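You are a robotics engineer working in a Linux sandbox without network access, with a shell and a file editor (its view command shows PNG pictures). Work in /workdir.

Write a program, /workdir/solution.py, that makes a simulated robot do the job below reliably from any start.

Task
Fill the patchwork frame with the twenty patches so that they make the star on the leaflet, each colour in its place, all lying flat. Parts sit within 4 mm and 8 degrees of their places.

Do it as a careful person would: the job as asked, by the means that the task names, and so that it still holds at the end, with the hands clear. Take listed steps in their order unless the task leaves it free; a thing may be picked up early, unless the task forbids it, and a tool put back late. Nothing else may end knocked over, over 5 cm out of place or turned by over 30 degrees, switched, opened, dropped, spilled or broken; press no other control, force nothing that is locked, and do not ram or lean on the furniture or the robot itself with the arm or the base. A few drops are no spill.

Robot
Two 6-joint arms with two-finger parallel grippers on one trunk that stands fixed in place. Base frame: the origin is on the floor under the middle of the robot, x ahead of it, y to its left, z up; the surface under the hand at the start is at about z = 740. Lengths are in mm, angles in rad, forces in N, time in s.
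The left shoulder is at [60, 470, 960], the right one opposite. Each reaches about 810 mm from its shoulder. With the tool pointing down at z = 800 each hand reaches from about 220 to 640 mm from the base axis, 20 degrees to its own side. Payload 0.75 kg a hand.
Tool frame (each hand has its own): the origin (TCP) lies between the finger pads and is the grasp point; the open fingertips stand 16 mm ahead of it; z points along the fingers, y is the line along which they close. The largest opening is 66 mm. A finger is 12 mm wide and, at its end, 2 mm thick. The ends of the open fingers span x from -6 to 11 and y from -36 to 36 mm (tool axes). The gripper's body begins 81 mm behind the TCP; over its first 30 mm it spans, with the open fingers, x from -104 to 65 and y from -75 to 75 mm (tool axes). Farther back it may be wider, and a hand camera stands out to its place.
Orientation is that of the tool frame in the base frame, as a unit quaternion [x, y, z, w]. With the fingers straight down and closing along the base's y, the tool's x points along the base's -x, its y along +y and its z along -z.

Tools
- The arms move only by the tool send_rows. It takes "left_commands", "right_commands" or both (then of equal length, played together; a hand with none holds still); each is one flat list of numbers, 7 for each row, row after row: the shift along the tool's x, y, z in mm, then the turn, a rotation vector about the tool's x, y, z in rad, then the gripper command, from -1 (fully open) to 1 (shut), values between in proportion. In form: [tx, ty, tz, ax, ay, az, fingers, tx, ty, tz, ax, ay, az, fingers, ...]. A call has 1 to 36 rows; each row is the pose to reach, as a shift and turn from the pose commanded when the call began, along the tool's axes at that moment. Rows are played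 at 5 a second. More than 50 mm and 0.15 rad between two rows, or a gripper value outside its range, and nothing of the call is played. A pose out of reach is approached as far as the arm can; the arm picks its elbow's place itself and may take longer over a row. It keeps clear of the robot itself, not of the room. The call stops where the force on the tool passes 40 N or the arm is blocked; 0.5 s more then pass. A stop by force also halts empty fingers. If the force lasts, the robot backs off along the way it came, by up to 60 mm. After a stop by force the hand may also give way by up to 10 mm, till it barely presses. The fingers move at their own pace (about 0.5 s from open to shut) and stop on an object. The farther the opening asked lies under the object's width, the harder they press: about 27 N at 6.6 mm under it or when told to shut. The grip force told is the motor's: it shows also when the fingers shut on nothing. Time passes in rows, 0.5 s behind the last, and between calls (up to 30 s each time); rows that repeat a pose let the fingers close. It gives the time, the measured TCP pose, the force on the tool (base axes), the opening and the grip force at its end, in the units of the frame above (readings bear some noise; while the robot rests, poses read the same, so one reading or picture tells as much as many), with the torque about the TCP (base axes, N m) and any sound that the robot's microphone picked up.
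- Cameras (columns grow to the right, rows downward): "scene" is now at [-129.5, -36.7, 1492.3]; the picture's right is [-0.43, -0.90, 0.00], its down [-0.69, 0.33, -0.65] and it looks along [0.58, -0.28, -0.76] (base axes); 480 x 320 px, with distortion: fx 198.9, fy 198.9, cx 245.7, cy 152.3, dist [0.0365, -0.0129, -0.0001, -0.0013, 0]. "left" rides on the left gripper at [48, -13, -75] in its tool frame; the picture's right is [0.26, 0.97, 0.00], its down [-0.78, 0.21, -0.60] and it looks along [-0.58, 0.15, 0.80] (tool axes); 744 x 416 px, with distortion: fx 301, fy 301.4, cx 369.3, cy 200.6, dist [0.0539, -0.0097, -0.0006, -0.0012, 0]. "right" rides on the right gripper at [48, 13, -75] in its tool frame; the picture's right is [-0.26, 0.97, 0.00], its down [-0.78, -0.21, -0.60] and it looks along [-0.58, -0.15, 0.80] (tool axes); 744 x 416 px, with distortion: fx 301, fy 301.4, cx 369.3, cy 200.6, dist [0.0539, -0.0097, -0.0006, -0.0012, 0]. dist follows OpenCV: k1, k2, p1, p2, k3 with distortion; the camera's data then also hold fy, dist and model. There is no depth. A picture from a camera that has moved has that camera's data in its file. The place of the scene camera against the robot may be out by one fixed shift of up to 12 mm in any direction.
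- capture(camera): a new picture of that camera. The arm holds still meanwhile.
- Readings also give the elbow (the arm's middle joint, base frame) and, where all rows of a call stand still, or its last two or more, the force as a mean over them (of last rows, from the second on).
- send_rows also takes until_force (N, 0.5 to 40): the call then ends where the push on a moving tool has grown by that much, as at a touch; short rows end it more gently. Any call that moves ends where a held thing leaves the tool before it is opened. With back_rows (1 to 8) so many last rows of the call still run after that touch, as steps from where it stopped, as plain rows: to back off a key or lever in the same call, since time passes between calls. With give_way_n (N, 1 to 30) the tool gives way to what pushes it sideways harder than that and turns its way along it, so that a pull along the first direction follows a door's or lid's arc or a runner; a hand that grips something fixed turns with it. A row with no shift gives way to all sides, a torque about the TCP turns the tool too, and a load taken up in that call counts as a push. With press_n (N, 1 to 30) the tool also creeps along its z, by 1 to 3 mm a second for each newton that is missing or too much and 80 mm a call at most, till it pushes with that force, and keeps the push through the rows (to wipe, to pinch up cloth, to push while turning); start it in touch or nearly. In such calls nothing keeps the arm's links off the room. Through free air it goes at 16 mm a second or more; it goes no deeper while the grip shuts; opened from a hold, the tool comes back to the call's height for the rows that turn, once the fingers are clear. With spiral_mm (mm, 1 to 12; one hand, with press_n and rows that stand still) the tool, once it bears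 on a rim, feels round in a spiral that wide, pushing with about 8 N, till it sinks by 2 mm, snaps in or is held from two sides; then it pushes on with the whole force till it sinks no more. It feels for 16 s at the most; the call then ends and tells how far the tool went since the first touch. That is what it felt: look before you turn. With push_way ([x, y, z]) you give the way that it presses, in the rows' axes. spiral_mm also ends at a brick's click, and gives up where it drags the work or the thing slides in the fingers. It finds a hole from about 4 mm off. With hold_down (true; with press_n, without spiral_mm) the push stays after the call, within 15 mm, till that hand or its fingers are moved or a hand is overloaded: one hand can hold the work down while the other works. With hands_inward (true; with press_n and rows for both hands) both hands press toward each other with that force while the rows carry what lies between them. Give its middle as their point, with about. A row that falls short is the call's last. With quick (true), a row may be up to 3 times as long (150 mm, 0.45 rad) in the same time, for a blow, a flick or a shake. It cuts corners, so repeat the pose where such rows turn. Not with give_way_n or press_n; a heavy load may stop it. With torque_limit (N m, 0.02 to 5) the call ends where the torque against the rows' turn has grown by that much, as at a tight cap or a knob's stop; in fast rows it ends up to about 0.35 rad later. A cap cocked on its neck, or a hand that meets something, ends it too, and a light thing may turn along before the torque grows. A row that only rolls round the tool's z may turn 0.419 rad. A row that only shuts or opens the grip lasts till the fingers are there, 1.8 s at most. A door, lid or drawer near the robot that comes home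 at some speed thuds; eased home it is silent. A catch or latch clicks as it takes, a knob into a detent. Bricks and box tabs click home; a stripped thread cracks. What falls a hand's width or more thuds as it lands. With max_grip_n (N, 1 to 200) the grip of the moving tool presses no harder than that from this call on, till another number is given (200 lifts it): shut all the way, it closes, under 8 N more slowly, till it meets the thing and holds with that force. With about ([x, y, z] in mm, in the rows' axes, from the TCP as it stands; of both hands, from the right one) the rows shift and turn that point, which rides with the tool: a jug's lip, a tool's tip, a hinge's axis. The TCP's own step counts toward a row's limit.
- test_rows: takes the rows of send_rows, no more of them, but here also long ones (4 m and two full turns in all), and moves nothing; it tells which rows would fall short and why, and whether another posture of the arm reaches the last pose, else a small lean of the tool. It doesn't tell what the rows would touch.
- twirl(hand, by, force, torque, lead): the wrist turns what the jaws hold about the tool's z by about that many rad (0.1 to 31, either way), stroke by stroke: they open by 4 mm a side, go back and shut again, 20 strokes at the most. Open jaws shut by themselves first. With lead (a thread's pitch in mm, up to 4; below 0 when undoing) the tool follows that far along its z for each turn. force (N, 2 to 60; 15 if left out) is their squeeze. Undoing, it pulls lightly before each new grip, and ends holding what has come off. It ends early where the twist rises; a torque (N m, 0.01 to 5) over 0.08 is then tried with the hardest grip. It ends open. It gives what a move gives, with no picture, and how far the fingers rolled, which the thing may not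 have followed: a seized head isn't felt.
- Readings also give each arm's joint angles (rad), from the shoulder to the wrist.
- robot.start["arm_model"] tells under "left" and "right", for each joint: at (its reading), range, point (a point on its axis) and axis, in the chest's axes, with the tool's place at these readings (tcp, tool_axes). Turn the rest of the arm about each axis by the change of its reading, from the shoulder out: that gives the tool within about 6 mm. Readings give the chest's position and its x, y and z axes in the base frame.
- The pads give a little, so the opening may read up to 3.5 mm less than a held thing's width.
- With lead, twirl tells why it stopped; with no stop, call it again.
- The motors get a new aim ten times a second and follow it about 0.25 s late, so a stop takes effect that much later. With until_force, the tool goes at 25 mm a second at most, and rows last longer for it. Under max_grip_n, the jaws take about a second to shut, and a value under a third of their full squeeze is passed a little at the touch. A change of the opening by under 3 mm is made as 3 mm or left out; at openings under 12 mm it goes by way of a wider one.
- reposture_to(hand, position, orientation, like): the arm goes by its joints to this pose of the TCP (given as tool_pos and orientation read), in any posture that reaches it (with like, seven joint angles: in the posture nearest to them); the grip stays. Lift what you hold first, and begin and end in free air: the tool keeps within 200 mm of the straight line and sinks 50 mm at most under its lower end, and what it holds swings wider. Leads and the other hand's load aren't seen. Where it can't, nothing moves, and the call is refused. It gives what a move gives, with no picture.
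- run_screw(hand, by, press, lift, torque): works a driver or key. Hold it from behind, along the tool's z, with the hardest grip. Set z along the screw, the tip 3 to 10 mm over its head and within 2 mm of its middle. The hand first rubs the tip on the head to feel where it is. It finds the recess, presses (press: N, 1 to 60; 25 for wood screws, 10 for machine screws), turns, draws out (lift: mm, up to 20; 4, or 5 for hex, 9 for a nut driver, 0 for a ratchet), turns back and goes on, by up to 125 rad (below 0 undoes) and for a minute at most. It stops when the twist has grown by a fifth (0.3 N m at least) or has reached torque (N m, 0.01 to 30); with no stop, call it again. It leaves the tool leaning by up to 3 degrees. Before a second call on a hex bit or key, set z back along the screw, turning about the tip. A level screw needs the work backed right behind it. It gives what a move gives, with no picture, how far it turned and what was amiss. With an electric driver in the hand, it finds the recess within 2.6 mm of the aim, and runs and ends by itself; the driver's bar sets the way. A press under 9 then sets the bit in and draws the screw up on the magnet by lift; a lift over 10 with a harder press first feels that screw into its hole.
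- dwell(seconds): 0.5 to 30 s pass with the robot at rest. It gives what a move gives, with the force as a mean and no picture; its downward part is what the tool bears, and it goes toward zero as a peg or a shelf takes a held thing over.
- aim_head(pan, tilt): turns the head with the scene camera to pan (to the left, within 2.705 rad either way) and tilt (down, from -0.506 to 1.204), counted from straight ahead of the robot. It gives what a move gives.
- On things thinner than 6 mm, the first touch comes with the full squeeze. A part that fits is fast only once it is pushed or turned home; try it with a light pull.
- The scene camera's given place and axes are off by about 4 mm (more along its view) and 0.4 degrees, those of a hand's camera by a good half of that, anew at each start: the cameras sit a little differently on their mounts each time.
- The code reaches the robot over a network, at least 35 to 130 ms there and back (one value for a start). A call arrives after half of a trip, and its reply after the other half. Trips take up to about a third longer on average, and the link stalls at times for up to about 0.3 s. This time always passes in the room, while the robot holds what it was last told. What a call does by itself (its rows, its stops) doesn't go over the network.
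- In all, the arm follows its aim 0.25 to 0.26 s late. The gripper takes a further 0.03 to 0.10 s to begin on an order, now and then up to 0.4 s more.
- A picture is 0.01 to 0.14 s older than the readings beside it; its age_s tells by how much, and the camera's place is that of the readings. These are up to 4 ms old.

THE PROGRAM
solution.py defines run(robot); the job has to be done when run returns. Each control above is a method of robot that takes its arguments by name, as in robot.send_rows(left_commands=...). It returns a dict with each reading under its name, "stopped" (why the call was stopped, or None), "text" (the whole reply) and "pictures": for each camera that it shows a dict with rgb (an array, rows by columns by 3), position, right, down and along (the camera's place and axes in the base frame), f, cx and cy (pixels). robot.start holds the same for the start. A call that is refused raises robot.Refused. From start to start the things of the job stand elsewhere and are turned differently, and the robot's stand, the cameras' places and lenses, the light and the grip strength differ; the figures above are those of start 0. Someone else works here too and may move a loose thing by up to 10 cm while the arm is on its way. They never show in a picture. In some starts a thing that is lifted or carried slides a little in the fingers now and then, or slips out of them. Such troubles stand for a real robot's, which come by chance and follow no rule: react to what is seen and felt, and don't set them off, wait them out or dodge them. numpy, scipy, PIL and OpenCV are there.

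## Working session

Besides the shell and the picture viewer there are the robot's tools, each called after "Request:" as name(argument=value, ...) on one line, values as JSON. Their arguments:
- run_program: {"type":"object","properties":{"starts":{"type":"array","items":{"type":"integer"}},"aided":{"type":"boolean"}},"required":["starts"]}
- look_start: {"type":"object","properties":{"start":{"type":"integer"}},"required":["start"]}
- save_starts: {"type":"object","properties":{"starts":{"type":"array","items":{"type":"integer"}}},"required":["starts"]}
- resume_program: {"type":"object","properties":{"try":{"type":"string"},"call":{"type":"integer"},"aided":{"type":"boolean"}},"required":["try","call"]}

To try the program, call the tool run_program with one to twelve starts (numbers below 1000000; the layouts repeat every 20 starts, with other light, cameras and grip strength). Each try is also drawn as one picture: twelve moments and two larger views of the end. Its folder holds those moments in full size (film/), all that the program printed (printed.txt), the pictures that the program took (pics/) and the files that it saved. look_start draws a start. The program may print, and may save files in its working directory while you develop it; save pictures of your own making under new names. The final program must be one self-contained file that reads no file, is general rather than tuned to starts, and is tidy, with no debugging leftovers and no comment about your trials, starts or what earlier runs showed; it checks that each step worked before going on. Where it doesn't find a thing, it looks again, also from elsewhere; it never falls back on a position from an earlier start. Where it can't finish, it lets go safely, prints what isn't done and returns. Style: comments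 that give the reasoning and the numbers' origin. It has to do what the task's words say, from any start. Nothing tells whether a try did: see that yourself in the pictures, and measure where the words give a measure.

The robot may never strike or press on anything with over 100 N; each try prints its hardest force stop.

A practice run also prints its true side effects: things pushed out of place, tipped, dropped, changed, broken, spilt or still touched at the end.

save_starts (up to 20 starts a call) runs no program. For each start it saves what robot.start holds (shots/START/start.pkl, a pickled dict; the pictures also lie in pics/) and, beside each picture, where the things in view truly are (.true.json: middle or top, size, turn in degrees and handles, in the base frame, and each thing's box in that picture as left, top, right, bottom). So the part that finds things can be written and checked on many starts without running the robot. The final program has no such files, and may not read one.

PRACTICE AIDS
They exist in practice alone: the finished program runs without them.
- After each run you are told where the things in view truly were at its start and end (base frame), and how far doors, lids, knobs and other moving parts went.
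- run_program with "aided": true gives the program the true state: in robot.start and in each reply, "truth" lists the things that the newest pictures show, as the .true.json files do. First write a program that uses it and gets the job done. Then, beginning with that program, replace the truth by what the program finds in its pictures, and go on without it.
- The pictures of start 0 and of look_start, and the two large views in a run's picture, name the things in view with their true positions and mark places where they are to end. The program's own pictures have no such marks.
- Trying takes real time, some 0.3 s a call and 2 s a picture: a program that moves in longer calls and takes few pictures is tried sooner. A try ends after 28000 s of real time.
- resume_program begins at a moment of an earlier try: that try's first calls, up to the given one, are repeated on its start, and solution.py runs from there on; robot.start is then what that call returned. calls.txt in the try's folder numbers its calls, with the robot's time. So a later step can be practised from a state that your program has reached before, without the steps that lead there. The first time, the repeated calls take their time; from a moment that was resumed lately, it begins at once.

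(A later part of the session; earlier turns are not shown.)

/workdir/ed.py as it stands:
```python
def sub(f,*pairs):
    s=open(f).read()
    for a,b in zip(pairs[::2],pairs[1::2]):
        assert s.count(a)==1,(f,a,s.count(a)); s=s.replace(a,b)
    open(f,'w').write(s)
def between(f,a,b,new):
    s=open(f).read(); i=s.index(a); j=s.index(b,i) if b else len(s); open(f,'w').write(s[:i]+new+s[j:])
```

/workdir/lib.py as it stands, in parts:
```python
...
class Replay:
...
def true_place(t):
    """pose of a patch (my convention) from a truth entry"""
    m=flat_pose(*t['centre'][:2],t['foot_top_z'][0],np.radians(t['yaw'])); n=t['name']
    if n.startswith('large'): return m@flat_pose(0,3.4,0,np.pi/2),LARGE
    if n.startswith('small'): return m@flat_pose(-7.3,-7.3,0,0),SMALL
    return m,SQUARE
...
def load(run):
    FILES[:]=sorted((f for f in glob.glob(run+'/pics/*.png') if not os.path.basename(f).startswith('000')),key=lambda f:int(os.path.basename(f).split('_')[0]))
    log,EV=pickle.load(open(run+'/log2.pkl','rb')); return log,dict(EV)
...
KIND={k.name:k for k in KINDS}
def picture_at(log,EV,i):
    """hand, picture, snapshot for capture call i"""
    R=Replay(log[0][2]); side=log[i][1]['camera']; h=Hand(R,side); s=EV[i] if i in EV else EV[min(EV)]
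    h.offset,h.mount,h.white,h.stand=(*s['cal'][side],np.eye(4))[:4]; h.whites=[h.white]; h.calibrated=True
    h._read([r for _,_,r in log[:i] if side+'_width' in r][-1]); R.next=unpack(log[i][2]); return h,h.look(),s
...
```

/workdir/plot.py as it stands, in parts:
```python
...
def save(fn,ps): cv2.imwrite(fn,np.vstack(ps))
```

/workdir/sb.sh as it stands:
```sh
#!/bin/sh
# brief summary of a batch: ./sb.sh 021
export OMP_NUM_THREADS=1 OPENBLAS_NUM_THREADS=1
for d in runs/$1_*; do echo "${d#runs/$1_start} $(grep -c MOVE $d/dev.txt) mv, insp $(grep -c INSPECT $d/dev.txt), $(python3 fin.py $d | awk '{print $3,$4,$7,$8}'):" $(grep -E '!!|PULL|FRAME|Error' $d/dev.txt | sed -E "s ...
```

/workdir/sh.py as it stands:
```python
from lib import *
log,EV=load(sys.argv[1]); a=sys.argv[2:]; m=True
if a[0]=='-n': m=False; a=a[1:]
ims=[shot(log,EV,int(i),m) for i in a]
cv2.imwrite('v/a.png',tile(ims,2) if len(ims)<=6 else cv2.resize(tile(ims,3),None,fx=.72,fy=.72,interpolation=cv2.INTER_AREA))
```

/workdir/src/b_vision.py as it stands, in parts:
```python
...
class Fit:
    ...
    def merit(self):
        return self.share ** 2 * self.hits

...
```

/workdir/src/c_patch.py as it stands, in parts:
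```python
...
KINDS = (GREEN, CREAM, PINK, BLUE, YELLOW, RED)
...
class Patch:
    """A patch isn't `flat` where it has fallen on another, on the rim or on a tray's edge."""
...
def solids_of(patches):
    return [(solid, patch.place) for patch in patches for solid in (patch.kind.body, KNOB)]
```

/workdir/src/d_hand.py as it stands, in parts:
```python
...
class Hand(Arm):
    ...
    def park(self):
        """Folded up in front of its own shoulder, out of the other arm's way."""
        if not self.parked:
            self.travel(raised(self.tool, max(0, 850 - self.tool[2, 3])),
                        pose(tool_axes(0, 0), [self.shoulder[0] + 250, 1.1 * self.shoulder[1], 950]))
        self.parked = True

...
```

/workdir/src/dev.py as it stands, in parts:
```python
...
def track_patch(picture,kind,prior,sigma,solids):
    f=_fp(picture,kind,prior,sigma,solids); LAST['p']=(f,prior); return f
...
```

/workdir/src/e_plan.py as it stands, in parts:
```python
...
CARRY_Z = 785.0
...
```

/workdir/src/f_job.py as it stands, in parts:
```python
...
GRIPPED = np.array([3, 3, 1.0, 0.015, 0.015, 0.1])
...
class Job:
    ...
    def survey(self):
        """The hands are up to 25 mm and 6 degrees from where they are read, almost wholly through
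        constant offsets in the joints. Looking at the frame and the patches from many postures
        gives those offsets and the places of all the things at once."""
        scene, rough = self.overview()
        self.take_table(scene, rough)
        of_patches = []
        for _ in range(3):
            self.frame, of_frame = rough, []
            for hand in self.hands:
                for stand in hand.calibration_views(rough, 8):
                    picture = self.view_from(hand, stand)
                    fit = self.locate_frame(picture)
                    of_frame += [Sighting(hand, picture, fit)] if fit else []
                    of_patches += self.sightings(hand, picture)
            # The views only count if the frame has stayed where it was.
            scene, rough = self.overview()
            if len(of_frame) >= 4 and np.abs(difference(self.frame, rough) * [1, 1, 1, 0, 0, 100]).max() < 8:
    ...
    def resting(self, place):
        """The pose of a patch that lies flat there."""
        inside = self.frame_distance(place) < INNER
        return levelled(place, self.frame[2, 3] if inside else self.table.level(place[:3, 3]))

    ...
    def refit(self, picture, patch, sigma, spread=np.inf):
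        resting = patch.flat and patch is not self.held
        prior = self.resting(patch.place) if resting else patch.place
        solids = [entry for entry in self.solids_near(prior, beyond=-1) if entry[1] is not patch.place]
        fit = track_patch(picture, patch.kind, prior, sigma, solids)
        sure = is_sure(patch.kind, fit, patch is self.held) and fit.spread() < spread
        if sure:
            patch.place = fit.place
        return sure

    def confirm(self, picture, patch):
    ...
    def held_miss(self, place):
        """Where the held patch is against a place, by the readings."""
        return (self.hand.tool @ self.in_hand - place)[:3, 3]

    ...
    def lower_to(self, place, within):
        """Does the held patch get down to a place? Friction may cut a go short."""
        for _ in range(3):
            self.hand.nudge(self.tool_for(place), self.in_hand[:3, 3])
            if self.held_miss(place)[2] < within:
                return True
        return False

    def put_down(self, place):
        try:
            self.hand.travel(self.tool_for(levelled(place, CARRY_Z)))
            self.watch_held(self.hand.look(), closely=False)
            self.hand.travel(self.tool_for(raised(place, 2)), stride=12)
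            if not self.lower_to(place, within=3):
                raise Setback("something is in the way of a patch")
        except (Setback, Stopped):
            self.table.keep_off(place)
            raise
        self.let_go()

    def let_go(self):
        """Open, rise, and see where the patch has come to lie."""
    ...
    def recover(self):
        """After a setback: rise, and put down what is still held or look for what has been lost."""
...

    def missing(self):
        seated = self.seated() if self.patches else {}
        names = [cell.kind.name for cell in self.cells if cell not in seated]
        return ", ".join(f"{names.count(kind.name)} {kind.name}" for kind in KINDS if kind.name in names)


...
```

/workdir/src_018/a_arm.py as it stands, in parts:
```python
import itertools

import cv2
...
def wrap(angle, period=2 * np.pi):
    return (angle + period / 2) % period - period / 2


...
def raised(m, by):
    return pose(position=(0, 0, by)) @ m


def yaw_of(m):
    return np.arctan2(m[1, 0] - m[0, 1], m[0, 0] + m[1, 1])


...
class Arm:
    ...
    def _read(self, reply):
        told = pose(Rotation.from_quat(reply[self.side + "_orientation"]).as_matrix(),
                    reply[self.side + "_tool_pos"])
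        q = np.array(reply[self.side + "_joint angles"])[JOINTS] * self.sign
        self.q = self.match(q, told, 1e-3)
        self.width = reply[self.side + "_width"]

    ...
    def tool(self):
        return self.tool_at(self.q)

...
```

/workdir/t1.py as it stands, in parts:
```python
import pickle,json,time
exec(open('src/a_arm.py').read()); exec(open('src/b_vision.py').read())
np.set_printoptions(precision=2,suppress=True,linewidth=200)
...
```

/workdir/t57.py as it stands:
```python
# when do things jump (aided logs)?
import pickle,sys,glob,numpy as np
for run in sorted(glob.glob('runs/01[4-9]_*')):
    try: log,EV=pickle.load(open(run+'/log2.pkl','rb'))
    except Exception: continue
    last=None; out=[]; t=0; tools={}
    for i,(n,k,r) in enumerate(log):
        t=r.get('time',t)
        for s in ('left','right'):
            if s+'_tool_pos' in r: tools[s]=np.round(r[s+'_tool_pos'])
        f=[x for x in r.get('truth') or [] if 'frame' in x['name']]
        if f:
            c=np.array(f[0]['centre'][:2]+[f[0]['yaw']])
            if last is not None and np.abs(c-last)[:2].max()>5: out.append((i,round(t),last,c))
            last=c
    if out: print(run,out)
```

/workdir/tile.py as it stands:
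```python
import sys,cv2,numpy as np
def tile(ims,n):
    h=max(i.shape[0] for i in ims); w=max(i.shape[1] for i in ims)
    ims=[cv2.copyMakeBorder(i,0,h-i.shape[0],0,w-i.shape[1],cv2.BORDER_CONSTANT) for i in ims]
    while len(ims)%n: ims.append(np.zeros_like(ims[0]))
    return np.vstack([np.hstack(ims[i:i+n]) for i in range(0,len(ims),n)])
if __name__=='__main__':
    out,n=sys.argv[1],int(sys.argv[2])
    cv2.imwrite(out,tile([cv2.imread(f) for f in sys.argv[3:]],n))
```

```bash
cd /workdir && export OMP_NUM_THREADS=1 OPENBLAS_NUM_THREADS=1 && awk '$1>=442 && $1<=476' runs/022_start305/dev.txt | cut -c1-170; tail -5 runs/022_start305/dev.txt | cut -c1-170; python3 - <<'P'
from lib import *
log,EV=load('runs/022_start305')
for i in sorted(EV):
    if 443<i<480:
        T=[t for t in log[i][2].get('truth') or [] if t['name'].startswith('square') and (t['foot_top_z'][0]!=748)]
        print(i,[(t['centre'],t['yaw'],t['foot_top_z'],t['tilt']) for t in T if t['centre'][1]<0])
P
python3 sh.py runs/022_start305 445 451 455 463
```

```text
 443   925    refit red  True 0.98/71 d[-0.2  0.2 -0.1 -0.  -0.   0. ]
 445   929       nudge [ 1.2 -0.3 11.7] -> [-0.7 -0.1 -0.5] 0.1 False
 446   930    picked width 10.8 [-0.7  0.  29.5]
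 448   932    refit red held True 1.00/44 d[ 0.4 -0.1  0.5  0.   0.   0.1]
 451   939    frame 0.72/47 d[ 0.1  0.1  0.1  0.   0.  -0.1]
 451   939    refit red held False 0.58/21 d[-2.1  1.4 -0.2 -0.   0.2  3.1]
 451   939 !! watch_held Setback('the patch has slid in the fingers')
 451   939 RECOVER width 10.8
 455   945    refit red held True 0.61/24 d[-1.7  1.1 -0.3  0.   0.1  1.9]
 457   950       nudge [ 0.4 -0.   4.2] -> [1.  0.3 4.1] -0.1
 458   951       nudge [1.  0.3 4.1] -> [1.4 0.6 4.2] -0.2
 459   953       nudge [1.4 0.6 4.2] -> [1.5 0.3 4.2] -0.2
 459   953 !! put_down Setback('something is in the way of a patch')
 459   953 RECOVER width 10.8
 463   958    refit red held False 0.52/30 d[ 1.4 -1.5 -0.1  0.  -0.1  2.1]
 465   963       nudge [ 0.3 -1.5  4.5] -> [ 1.7 -1.   4.3] -0.2
 466   965       nudge [ 1.7 -1.   4.3] -> [ 0.6 -0.8  4.7] 0.1
 467   966       nudge [ 0.6 -0.8  4.7] -> [ 1.1 -0.   4.6] -0.0
 467   966 !! put_down Setback('something is in the way of a patch')
 467   966 RECOVER width 10.8
 471   972    refit red held False 0.59/22 d[-0.   0.1 -0.1 -0.   0.1  1.3]
 473   976       nudge [ 1.  -0.3  4.7] -> [ 1.5 -0.5  4.7] 0.1
 474   978       nudge [ 1.5 -0.5  4.7] -> [2.7 0.1 4.3] -0.1
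 475   980       nudge [2.7 0.1 4.3] -> [ 2.  -0.3  4.4] -0.1
 475   980 !! put_down Setback('something is in the way of a patch')
 475   980 RECOVER width 10.8
 561  1123       nudge [-0.7 -0.1  4.3] -> [-0.3 -0.   4.2] -0.1
 562  1125       nudge [-0.3 -0.   4.2] -> [0.3 0.3 4.1] -0.2
 563  1127       nudge [0.3 0.3 4.1] -> [0.6 0.3 4.1] -0.1
 563  1127 !! put_down Setback('something is in the way of a patch')
 563  1127 END pics 128 real 1071 cpu 59
448 [([343.0, -372.0, 796.0], -87.0, [785.0, 807.0], 1)]
451 [([437.0, -75.0, 775.0], -175.0, [765.0, 786.0], 0)]
455 [([565.0, -217.0, 791.0], -176.0, [780.0, 802.0], 0)]
463 [([564.0, -301.0, 792.0], -178.0, [781.0, 803.0], 1)]
471 [([564.0, -379.0, 792.0], -178.0, [781.0, 803.0], 1)]
479 [([487.0, -380.0, 793.0], -178.0, [782.0, 804.0], 1)]Traceback (most recent call last):
  File "/workdir/sh.py", line 4, in <module>
    ims=[shot(log,EV,int(i),m) for i in a]
         ~~~~^^^^^^^^^^^^^^^^^
  File "/workdir/lib.py", line 47, in shot
    h,p,s=picture_at(log,EV,i); im=show(p.colour*230)
          ~~~~~~~~~~^^^^^^^^^^
  File "/workdir/lib.py", line 43, in picture_at
    R=Replay(log[0][2]); side=log[i][1]['camera']; h=Hand(R,side); s=EV[i] if i in EV else EV[min(EV)]
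                              ~~~~~~~~~^^^^^^^^^^
KeyError: 'camera'
```

View /workdir/v/a.png

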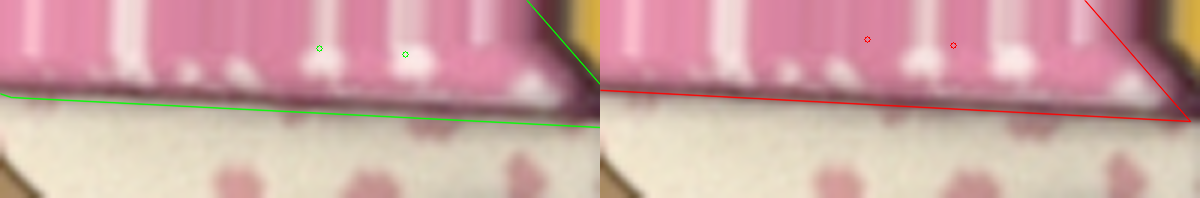

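```bash
cd /workdir && export OMP_NUM_THREADS=1 OPENBLAS_NUM_THREADS=1 && python3 sh.py runs/022_start305 448 451 455 463; cat t52.py | head -20
```

```text
import re,glob,sys,numpy as np
np.set_printoptions(precision=1,suppress=True)
tot=0;n=0
for f in sorted(sum((glob.glob('runs/%s_*/dev.txt'%a) for a in sys.argv[1:]),[])):
    out=[];n+=1
    for l in open(f):
        m=re.search(r'refit (\w+) held (\w+) (\S+) d\[(.*)\]',l)
        if m:
            d=np.array(m[4].split(),float); tot+=1
            if m[2]=='False' or np.linalg.norm(d[:3])>3.2 or abs(d[5])>5 or abs(d[2])>1.8: out.append('%s%s%s'%(l.split()[0],'' if m[2]=='True' else 'F',d[[0,1,2,5]]))
        if 'left the tool' in l and 'STOPPED' in l: out.append('DROP')
    if out: print(f[5:-8],*out)
print(n,tot)
```

View /workdir/v/a.png

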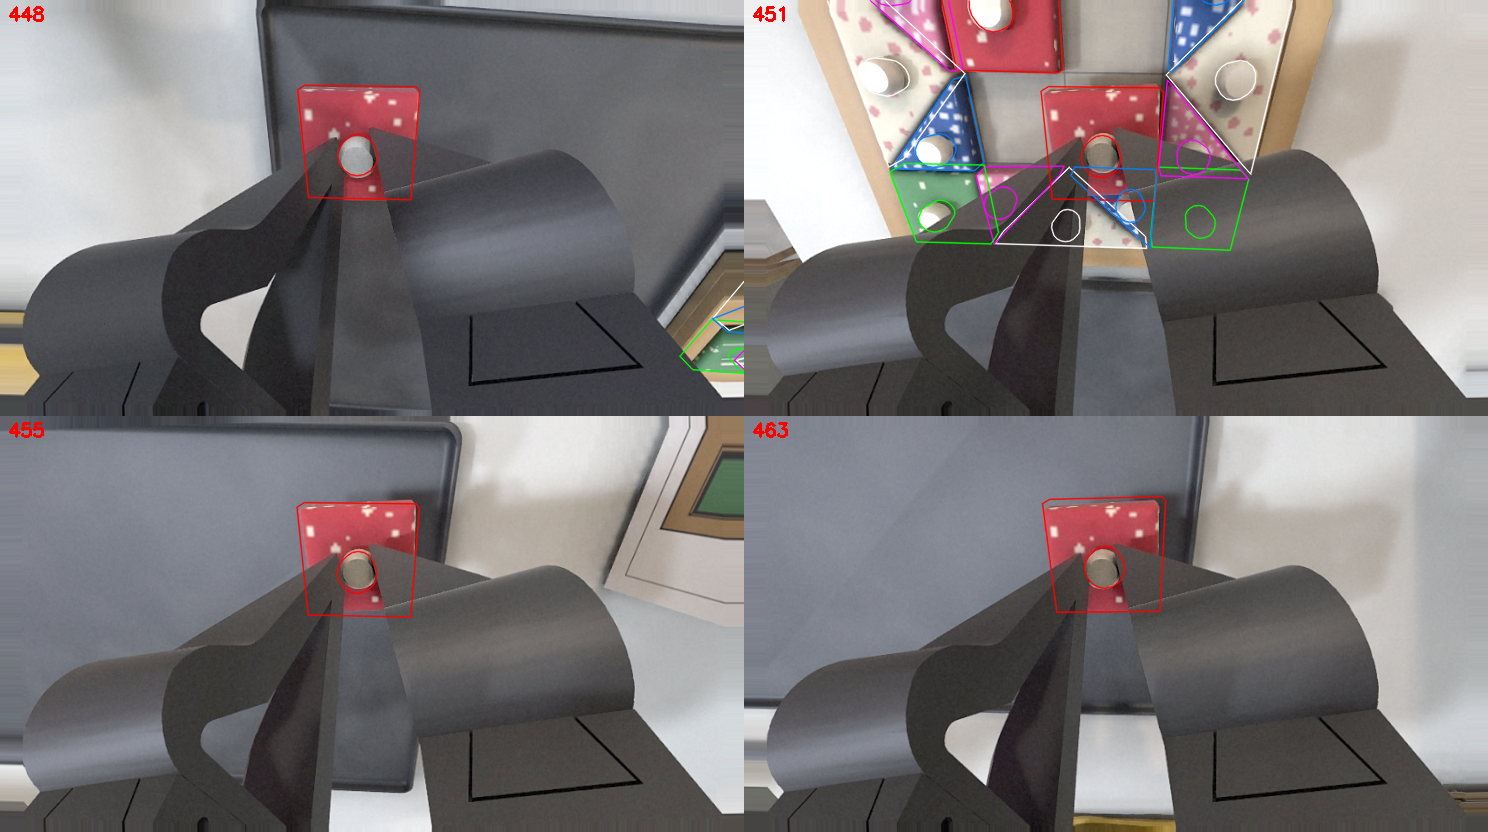

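```bash
cd /workdir && export OMP_NUM_THREADS=1 OPENBLAS_NUM_THREADS=1 && cat > t62.py <<'P'
# true change of the held patch in the tool frame between two pictures of one grip
from lib import *
out=[]
for run in sorted(glob.glob('runs/01[78]_*')+glob.glob('runs/02*')):
    try: log,EV=load(run)
    except Exception: continue
    R=Replay(log[0][2]); H={s:Hand(R,s) for s in ('right','left')}; prev=None; res=[]
    for i in sorted(EV):
        s=EV[i]
        if s['held'] is None or log[i][0]!='capture': prev=None; continue
        side=log[i][1]['camera']; h=H[side]; h.offset,h.mount,_,h.stand=(*s['cal'][side],np.eye(4))[:4]
        h._read([r for _,_,r in log[max(0,i-6):i] if side+'_width' in r][-1]); e=h.tool@s['in_hand']
        T=[t for t in log[i][2].get('truth') or [] if 'frame' not in t['name']]
        T=[t for t in T if np.linalg.norm(true_place(t)[0][:3,3]-e[:3,3])<16 and KIND[s['patches'][s['held']][0]].shape is true_place(t)[1]]
        if not T: prev=None; continue
        t=T[0]; dz=t['centre'][2]-10.8-e[2,3]; dy=np.degrees(wrap(yaw_of(true_place(t)[0])-yaw_of(e),np.pi/2))
        res.append((i,dz,dy,t['tilt'],s['patches'][s['held']][0]))
    if not res: continue
    z0=np.median([r[1] for r in res]); y0=np.median([r[2] for r in res])
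    odd=['%d %s z%.1f y%.0f t%d;'%(r[0],r[4],r[1]-z0,r[2]-y0,r[3]) for r in res if abs(r[1]-z0)>2 or r[3]>4]
    if odd: print(run[5:],*odd[:5])
    out+=[r[1]-z0 for r in res]
print(len(out),np.percentile(out,[0.2,1,16,84,99,99.8]))
P
python3 t62.py
```

```text
017_start18 156 green z2.2 y-0 t1;
017_start5 169 green z-3.3 y-0 t0; 194 cream z2.1 y6 t0;
017_start6 570 red z-3.1 y-4 t1;
018_start41 146 green z-3.7 y-3 t0;
018_start46 278 cream z-2.2 y-0 t1;
020_start120 176 green z-2.4 y4 t1;
020_start137 540 red z2.3 y0 t1;
021_start218 465 pink z2.1 y0 t0; 487 yellow z-3.6 y3 t0;
021_start219 584 yellow z2.7 y-1 t1;
022_start303 288 pink z-3.3 y3 t0;
022_start304 397 pink z-3.4 y-0 t0; 400 pink z-3.4 y1 t0;
022_start305 451 red z-4.5 y4 t0; 455 red z-4.8 y3 t0; 463 red z-4.1 y1 t1; 471 red z-4.5 y1 t1; 479 red z-4.0 y1 t1;
1819 [-4.62 -3.39 -0.63  0.63  1.61  2.12]
```

```bash
cd /workdir && export OMP_NUM_THREADS=1 OPENBLAS_NUM_THREADS=1 && cat > t63.py <<'P'
# held fits: as gripped against slid down
from lib import *
rows=[]
for run in ['runs/'+r for r in '017_start5 017_start6 018_start41 018_start46 020_start120 021_start218 022_start303 022_start304 022_start305 022_start319'.split()]:
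    log,EV=load(run); res=[]
    for i in sorted(EV):
        s=EV[i]
        if s['held'] is None or log[i][0]!='capture' or (run.endswith('305') and i>452): continue
        h,p,s=picture_at(log,EV,i); e=h.tool@s['in_hand']; kind=KIND[s['patches'][s['held']][0]]
        T=[t for t in log[i][2].get('truth') or [] if 'frame' not in t['name'] and np.linalg.norm(true_place(t)[0][:3,3]-e[:3,3])<16 and kind.shape is true_place(t)[1]]
        if not T: continue
        solids=solids_of([Patch(KIND[n],pl) for k,(n,pl) in enumerate(s['patches']) if k!=s['held'] and np.linalg.norm(pl[:2,3]-e[:2,3])<75])
        f0=track_patch(p,kind,e,GRIPPED,solids); f1=track_patch(p,kind,raised(e,-4),GRIPPED,solids); f2=track_patch(p,kind,e,GRIPPED*[1,1,4,1,1,1],solids)
        res.append([i,KINDS.index(kind),T[0]['centre'][2]-10.8-e[2,3],f0.share,f0.hits,f1.share,f1.hits,f2.share,f2.hits,*[(f.place-e)[2,3] for f in (f0,f1,f2)],np.sqrt(f2.covariance[2,2]),np.linalg.norm((f0.place-f2.place)[:2,3])])
    res=np.array(res); res[:,2]-=np.median(res[:,2]); rows.append(res)
R=np.vstack(rows); np.save('/tmp/held.npy',R)
print(R[R[:,2]<-2]); N=R[R[:,2]>=-2]
for k in range(6):
    m=N[N[:,1]==k]; print(KINDS[k].name,len(m),'z0 z1 z2 mean',m[:,9:12].mean(0),'sd',m[:,9:12].std(0),'min z2',np.sort(m[:,11])[:3],'sigma',m[:,12].mean(),'ratio max',np.sort(m[:,5]**2*m[:,6]/(m[:,3]**2*m[:,4]+1e-9))[-3:])
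P
time python3 t63.py
```

```text
[[169.     0.    -3.05   0.65  23.     0.96  37.     0.96  37.    -0.01  -4.02  -3.95   0.47   1.63]
 [570.     5.    -3.39   0.9   39.     0.99  46.     0.99  46.    -1.31  -3.62  -3.45   0.44   0.96]
 [146.     0.    -3.45   0.7   28.     0.97  41.     0.97  41.    -0.07  -4.06  -4.     0.49   0.35]
 [176.     0.    -2.67   1.    43.     1.    43.     1.    43.    -1.58  -3.18  -2.81   0.47   0.28]
 [487.     4.    -3.96   0.67  27.     1.    46.     1.    46.    -0.5   -4.16  -4.13   0.46   1.81]
 [288.     2.    -3.72   0.7   27.     0.81  40.     0.79  34.    -0.36  -3.75  -2.91   0.88   1.19]
 [397.     2.    -3.86   0.97  27.     0.98  29.     0.98  27.    -0.04  -3.99  -0.93   2.89   0.21]
 [400.     2.    -3.13   0.95  27.     1.    30.     0.97  27.    -0.02  -3.95  -0.34   3.4    0.08]
 [451.     5.    -5.09   0.58  21.     0.99  43.     0.99  43.    -0.25  -4.82  -5.     0.47   2.76]]
green 79 z0 z1 z2 mean [ 0.11 -3.69  0.07] sd [0.35 0.31 0.64] min z2 [-3.85 -1.37 -0.95] sigma 0.43504518043114604 ratio max [0.99 1.01 4.32]
cream 73 z0 z1 z2 mean [ 0.15 -3.68  0.35] sd [0.25 0.37 0.57] min z2 [-1.12 -0.53 -0.52] sigma 1.0178262411995864 ratio max [1.02 1.02 1.06]
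pink 87 z0 z1 z2 mean [ 0.08 -3.74  0.26] sd [0.25 0.18 1.21] min z2 [-5.69 -2.52 -2.51] sigma 1.2789426993790776 ratio max [2.01 2.01 2.23]
blue 93 z0 z1 z2 mean [ 0.13 -3.74  0.47] sd [0.24 0.21 1.04] min z2 [-2.62 -1.86 -1.79] sigma 1.2751978139920244 ratio max [1.39 1.42 1.96]
yellow 24 z0 z1 z2 mean [ 0.31 -3.73  0.46] sd [0.25 0.27 0.41] min z2 [-0.17 -0.09  0.04] sigma 0.4610041608420416 ratio max [0.54 0.56 0.75]
red 48 z0 z1 z2 mean [-0.09 -3.54 -0.08] sd [0.36 0.4  0.99] min z2 [-1.81 -1.78 -1.44] sigma 0.5687001264405342 ratio max [1.19 1.21 1.82]
real	1m47.662s
user	1m47.865s
sys	0m0.895s
```

```bash
cd /workdir && python3 - <<'P'
import numpy as np
np.set_printoptions(precision=2,suppress=True,linewidth=200)
R=np.load('/tmp/held.npy'); m=R[(R[:,1]==5)&(np.abs(R[:,11])>0.9)]; print(m[:,[0,2,3,4,7,8,9,11,12,13]])
m=R[(R[:,1]==0)&(np.abs(R[:,11])>0.9)]; print(m[:,[0,2,3,4,7,8,9,11,12,13]])
m=R[(R[:,1]>1)&(R[:,1]<4)&(R[:,5]**2*R[:,6]>1.35*R[:,3]**2*R[:,4])]; print(m[:,[0,2,3,4,5,6,7,8,9,11,12,13]])
P
```

```text
[[ 480.      0.48    0.82   40.      0.82   41.     -0.43   -1.15    0.72    0.38]
 [ 636.      0.16    0.64   23.      0.81   25.     -0.58    5.25    0.54    4.37]
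 [ 977.      1.36    0.99   46.      1.     46.     -0.55   -1.31    0.58    0.49]
 [1149.     -0.64    0.93   29.      0.98   26.     -1.48   -1.81    0.46    0.38]
 [ 570.     -3.39    0.9    39.      0.99   46.     -1.31   -3.45    0.44    0.96]
 [ 421.     -0.22    0.95   43.      0.96   44.     -0.5    -1.44    0.72    0.29]
 [ 626.     -0.13    0.95   45.      0.95   45.     -0.74   -1.78    0.74    0.34]
 [ 451.     -5.09    0.58   21.      0.99   43.     -0.25   -5.      0.47    2.76]
 [ 472.      0.41    0.96   45.      0.99   46.     -0.39   -1.03    0.65    0.15]]
[[165.     0.72   0.63  22.     1.    38.    -0.1   -3.85   0.46   1.5 ]
 [169.    -3.05   0.65  23.     0.96  37.    -0.01  -3.95   0.47   1.63]
 [951.    -0.41   0.97  48.     0.97  48.    -0.64  -0.95   0.43   0.19]
 [146.    -3.45   0.7   28.     0.97  41.    -0.07  -4.     0.49   0.35]
 [112.     1.31   1.    46.     1.    46.     0.86   1.01   0.38   0.06]
 [148.     1.4    1.    46.     0.97  45.     0.99   1.2    0.4    0.07]
 [782.     0.23   0.85  38.     0.86  38.     0.01  -1.37   0.84   0.87]
 [176.    -2.67   1.    43.     1.    43.    -1.58  -2.81   0.47   0.28]]
[[508.     0.     0.85  19.     0.92  23.     0.85  19.    -0.03  -0.37   3.33   0.13]
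 [308.     0.27   0.91  24.     0.87  37.     0.9   23.    -0.07   0.81   0.89   0.79]
 [321.    -0.14   0.85  19.     0.96  29.     0.88  21.    -0.02  -0.2    3.09   0.14]
 [288.    -3.72   0.7   27.     0.81  40.     0.79  34.    -0.36  -2.91   0.88   1.19]
 [469.     0.16   0.86   6.     0.9   11.     0.81   4.     0.07   0.79   3.16   0.41]
 [473.     0.13   0.78  15.     0.91  25.     0.8   16.     0.06   0.67   3.14   0.36]
 [330.     0.03   0.89  29.     0.94  36.     0.89  29.     0.06   0.65   2.36   0.21]
 [400.     0.01   0.9   20.     0.97  35.     0.92  23.    -0.06  -0.51   1.87   0.19]
 [414.     0.01   0.79  23.     0.83  37.     0.79  23.    -0.09  -0.19   0.9    0.06]]
```

```bash
cd /workdir && python3 - <<'P'
from ed import *
sub('src/f_job.py','''        fit = track_patch(picture, patch.kind, prior, sigma, solids)
''','''        fit = track_patch(picture, patch.kind, prior, sigma, solids)
        if patch is self.held and fit.share < 0.8:
            # It may hang 3 to 5 mm lower. The camera looks nearly that way, so only a much better fit tells.
            lower = track_patch(picture, patch.kind, raised(prior, -4), sigma, solids)
            fit = lower if lower.merit() > 2.5 * fit.merit() else fit
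''','''            if not self.lower_to(place, within=3):
                raise''','''            # If it has slid down the fingers unseen, it touches 5 mm early; on another patch, 12.
            if not self.lower_to(place, within=3) and self.held_miss(place)[2] > 8:
                raise''')
between('src/f_job.py','        for _ in range(3):\n            try:\n                if self.held or','    def missing','''        for attempt in range(6):
            with contextlib.suppress(Setback, Stopped):
                if self.held and attempt >= 3:
                    # No free spot has taken the patch: set it down on whatever is under it.
                    with contextlib.suppress(Stopped):
                        self.lower_to(self.resting(self.hand.tool @ self.in_hand), within=3)
                    self.let_go()
                elif self.held or self.hand.tool[2, 3] < CARRY_Z:
                    self.recover()
                for hand in self.hands:
                    hand.park()
                return

''')
sub('src/a_arm.py','import itertools\n','import contextlib\nimport itertools\n')
P
./mk.sh; export OMP_NUM_THREADS=1; for s in 315 313 306; do grep -E 'MOVE|inspect' runs/022_start$s/dev.txt | awk '{ if ($3=="inspect") printf "[%s] ", $4; else printf "%s%s ", substr($6,1,2), ($0 ~ /spot/ ? "*" : "") } END {print ""}'; done; grep -h inspect runs/022_start315/dev.txt runs/022_start306/dev.txt | cut -c1-150
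```

```text
2101 solution.py
gr gr gr* gr gr* gr cr cr cr cr* cr bl bl bl [False] bl pi pi pi bl pi bl bl [False] pi re re re ye ye* ye re [False] ye pi [True] 
gr gr gr gr* gr cr cr cr cr* cr bl bl pi pi bl bl pi pi bl re re ye re [False] ye [True] 
gr gr gr* gr gr* gr cr cr cr* cr cr* cr pi bl bl pi pi cr [False] bl pi* pi pi pi* pi bl* bl ye re re ye [False] pi [True] 
 368   777 inspect False 1.2/0 1.5/1 84.7/89 320.3/9 241.4/5 1.1/0 1.8/0 2.0/1 240.1/99 276.7/7 0.1/0 2.2/2 84.8/91 228.1/171 277.0/5 1.6/0 0.6/1 119.
 516  1048 inspect False 1.3/0 1.4/0 0.5/0 0.7/1 240.3/5 1.1/0 1.8/0 2.0/0 82.7/91 277.4/7 1.3/0 1.2/0 1.2/0 2.3/0 275.9/5 0.9/0 0.3/1 0.8/2 1.2/0 284
 660  1348 inspect False 0.9/0 1.2/0 0.3/0 0.8/1 2.6/0 1.1/0 0.8/0 2.1/0 3.3/0 0.9/0 1.3/0 0.8/0 1.4/1 2.5/1 0.5/0 1.0/0 0.6/1 1.4/2 1.4/0 1.3/0
 696  1426 inspect True 1.4/0 1.2/0 0.3/0 0.2/1 1.0/0 1.1/0 0.8/0 2.0/0 1.3/0 0.9/1 1.3/0 0.6/0 1.5/0 2.5/0 0.7/0 0.6/0 0.5/1 1.1/2 1.4/0 1.1/0
 412   882 inspect False 1.2/0 1.0/0 82.8/90 84.2/91 185.3/10 1.0/0 1.7/0 1.5/0 84.8/90 232.1/5 0.8/0 0.6/0 0.8/1 1.8/0 204.0/10 1.7/0 0.9/1 84.0/89 1
 639  1336 inspect False 1.3/0 1.1/0 1.4/0 1.8/1 0.4/0 0.4/0 1.0/0 1.7/1 2.5/0 1.1/0 1.1/0 0.9/0 1.3/1 1.7/0 0.6/1 1.0/0 0.6/1 2.1/0 1.4/0 1.9/0
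 674  1420 inspect True 1.4/0 1.2/0 1.4/0 1.7/1 0.4/0 0.4/0 1.1/0 1.6/0 0.5/1 1.1/0 1.1/0 0.8/0 1.2/1 1.8/0 0.5/1 0.9/0 0.7/2 2.0/1 1.3/1 1.9/0
```

```bash
cd /workdir && sed -i "s#runs/01\[4-9\]_\*#runs/02[1-9]_*#" t57.py && python3 t57.py; grep -h survey runs/021_start213/dev.txt runs/022_start31[35]/dev.txt | cut -c1-80
```

```text
runs/021_start213 [(7, 21, array([429., -29., -91.]), array([489., -20., -90.]))]
runs/022_start313 [(34, 94, array([429., -29., -91.]), array([511., -29., -91.]))]
runs/022_start315 [(8, 21, array([ 404., -195.,  -85.]), array([ 496., -177.,  -84.]))]
 117   300 survey [484.9 -17.5 747.8  -0.1] [4, 4, 4, 4, 2, 2] [-12.7   6.3  -2.
 114   287 survey [507.4 -26.4 747.8  -1.2] [4, 4, 4, 4, 2, 2] [-13.6   6.   -3.
 114   290 survey [ 500.1 -170.7  747.7    6.7] [4, 4, 4, 4, 2, 2] [ 10.1  -0.5 
```

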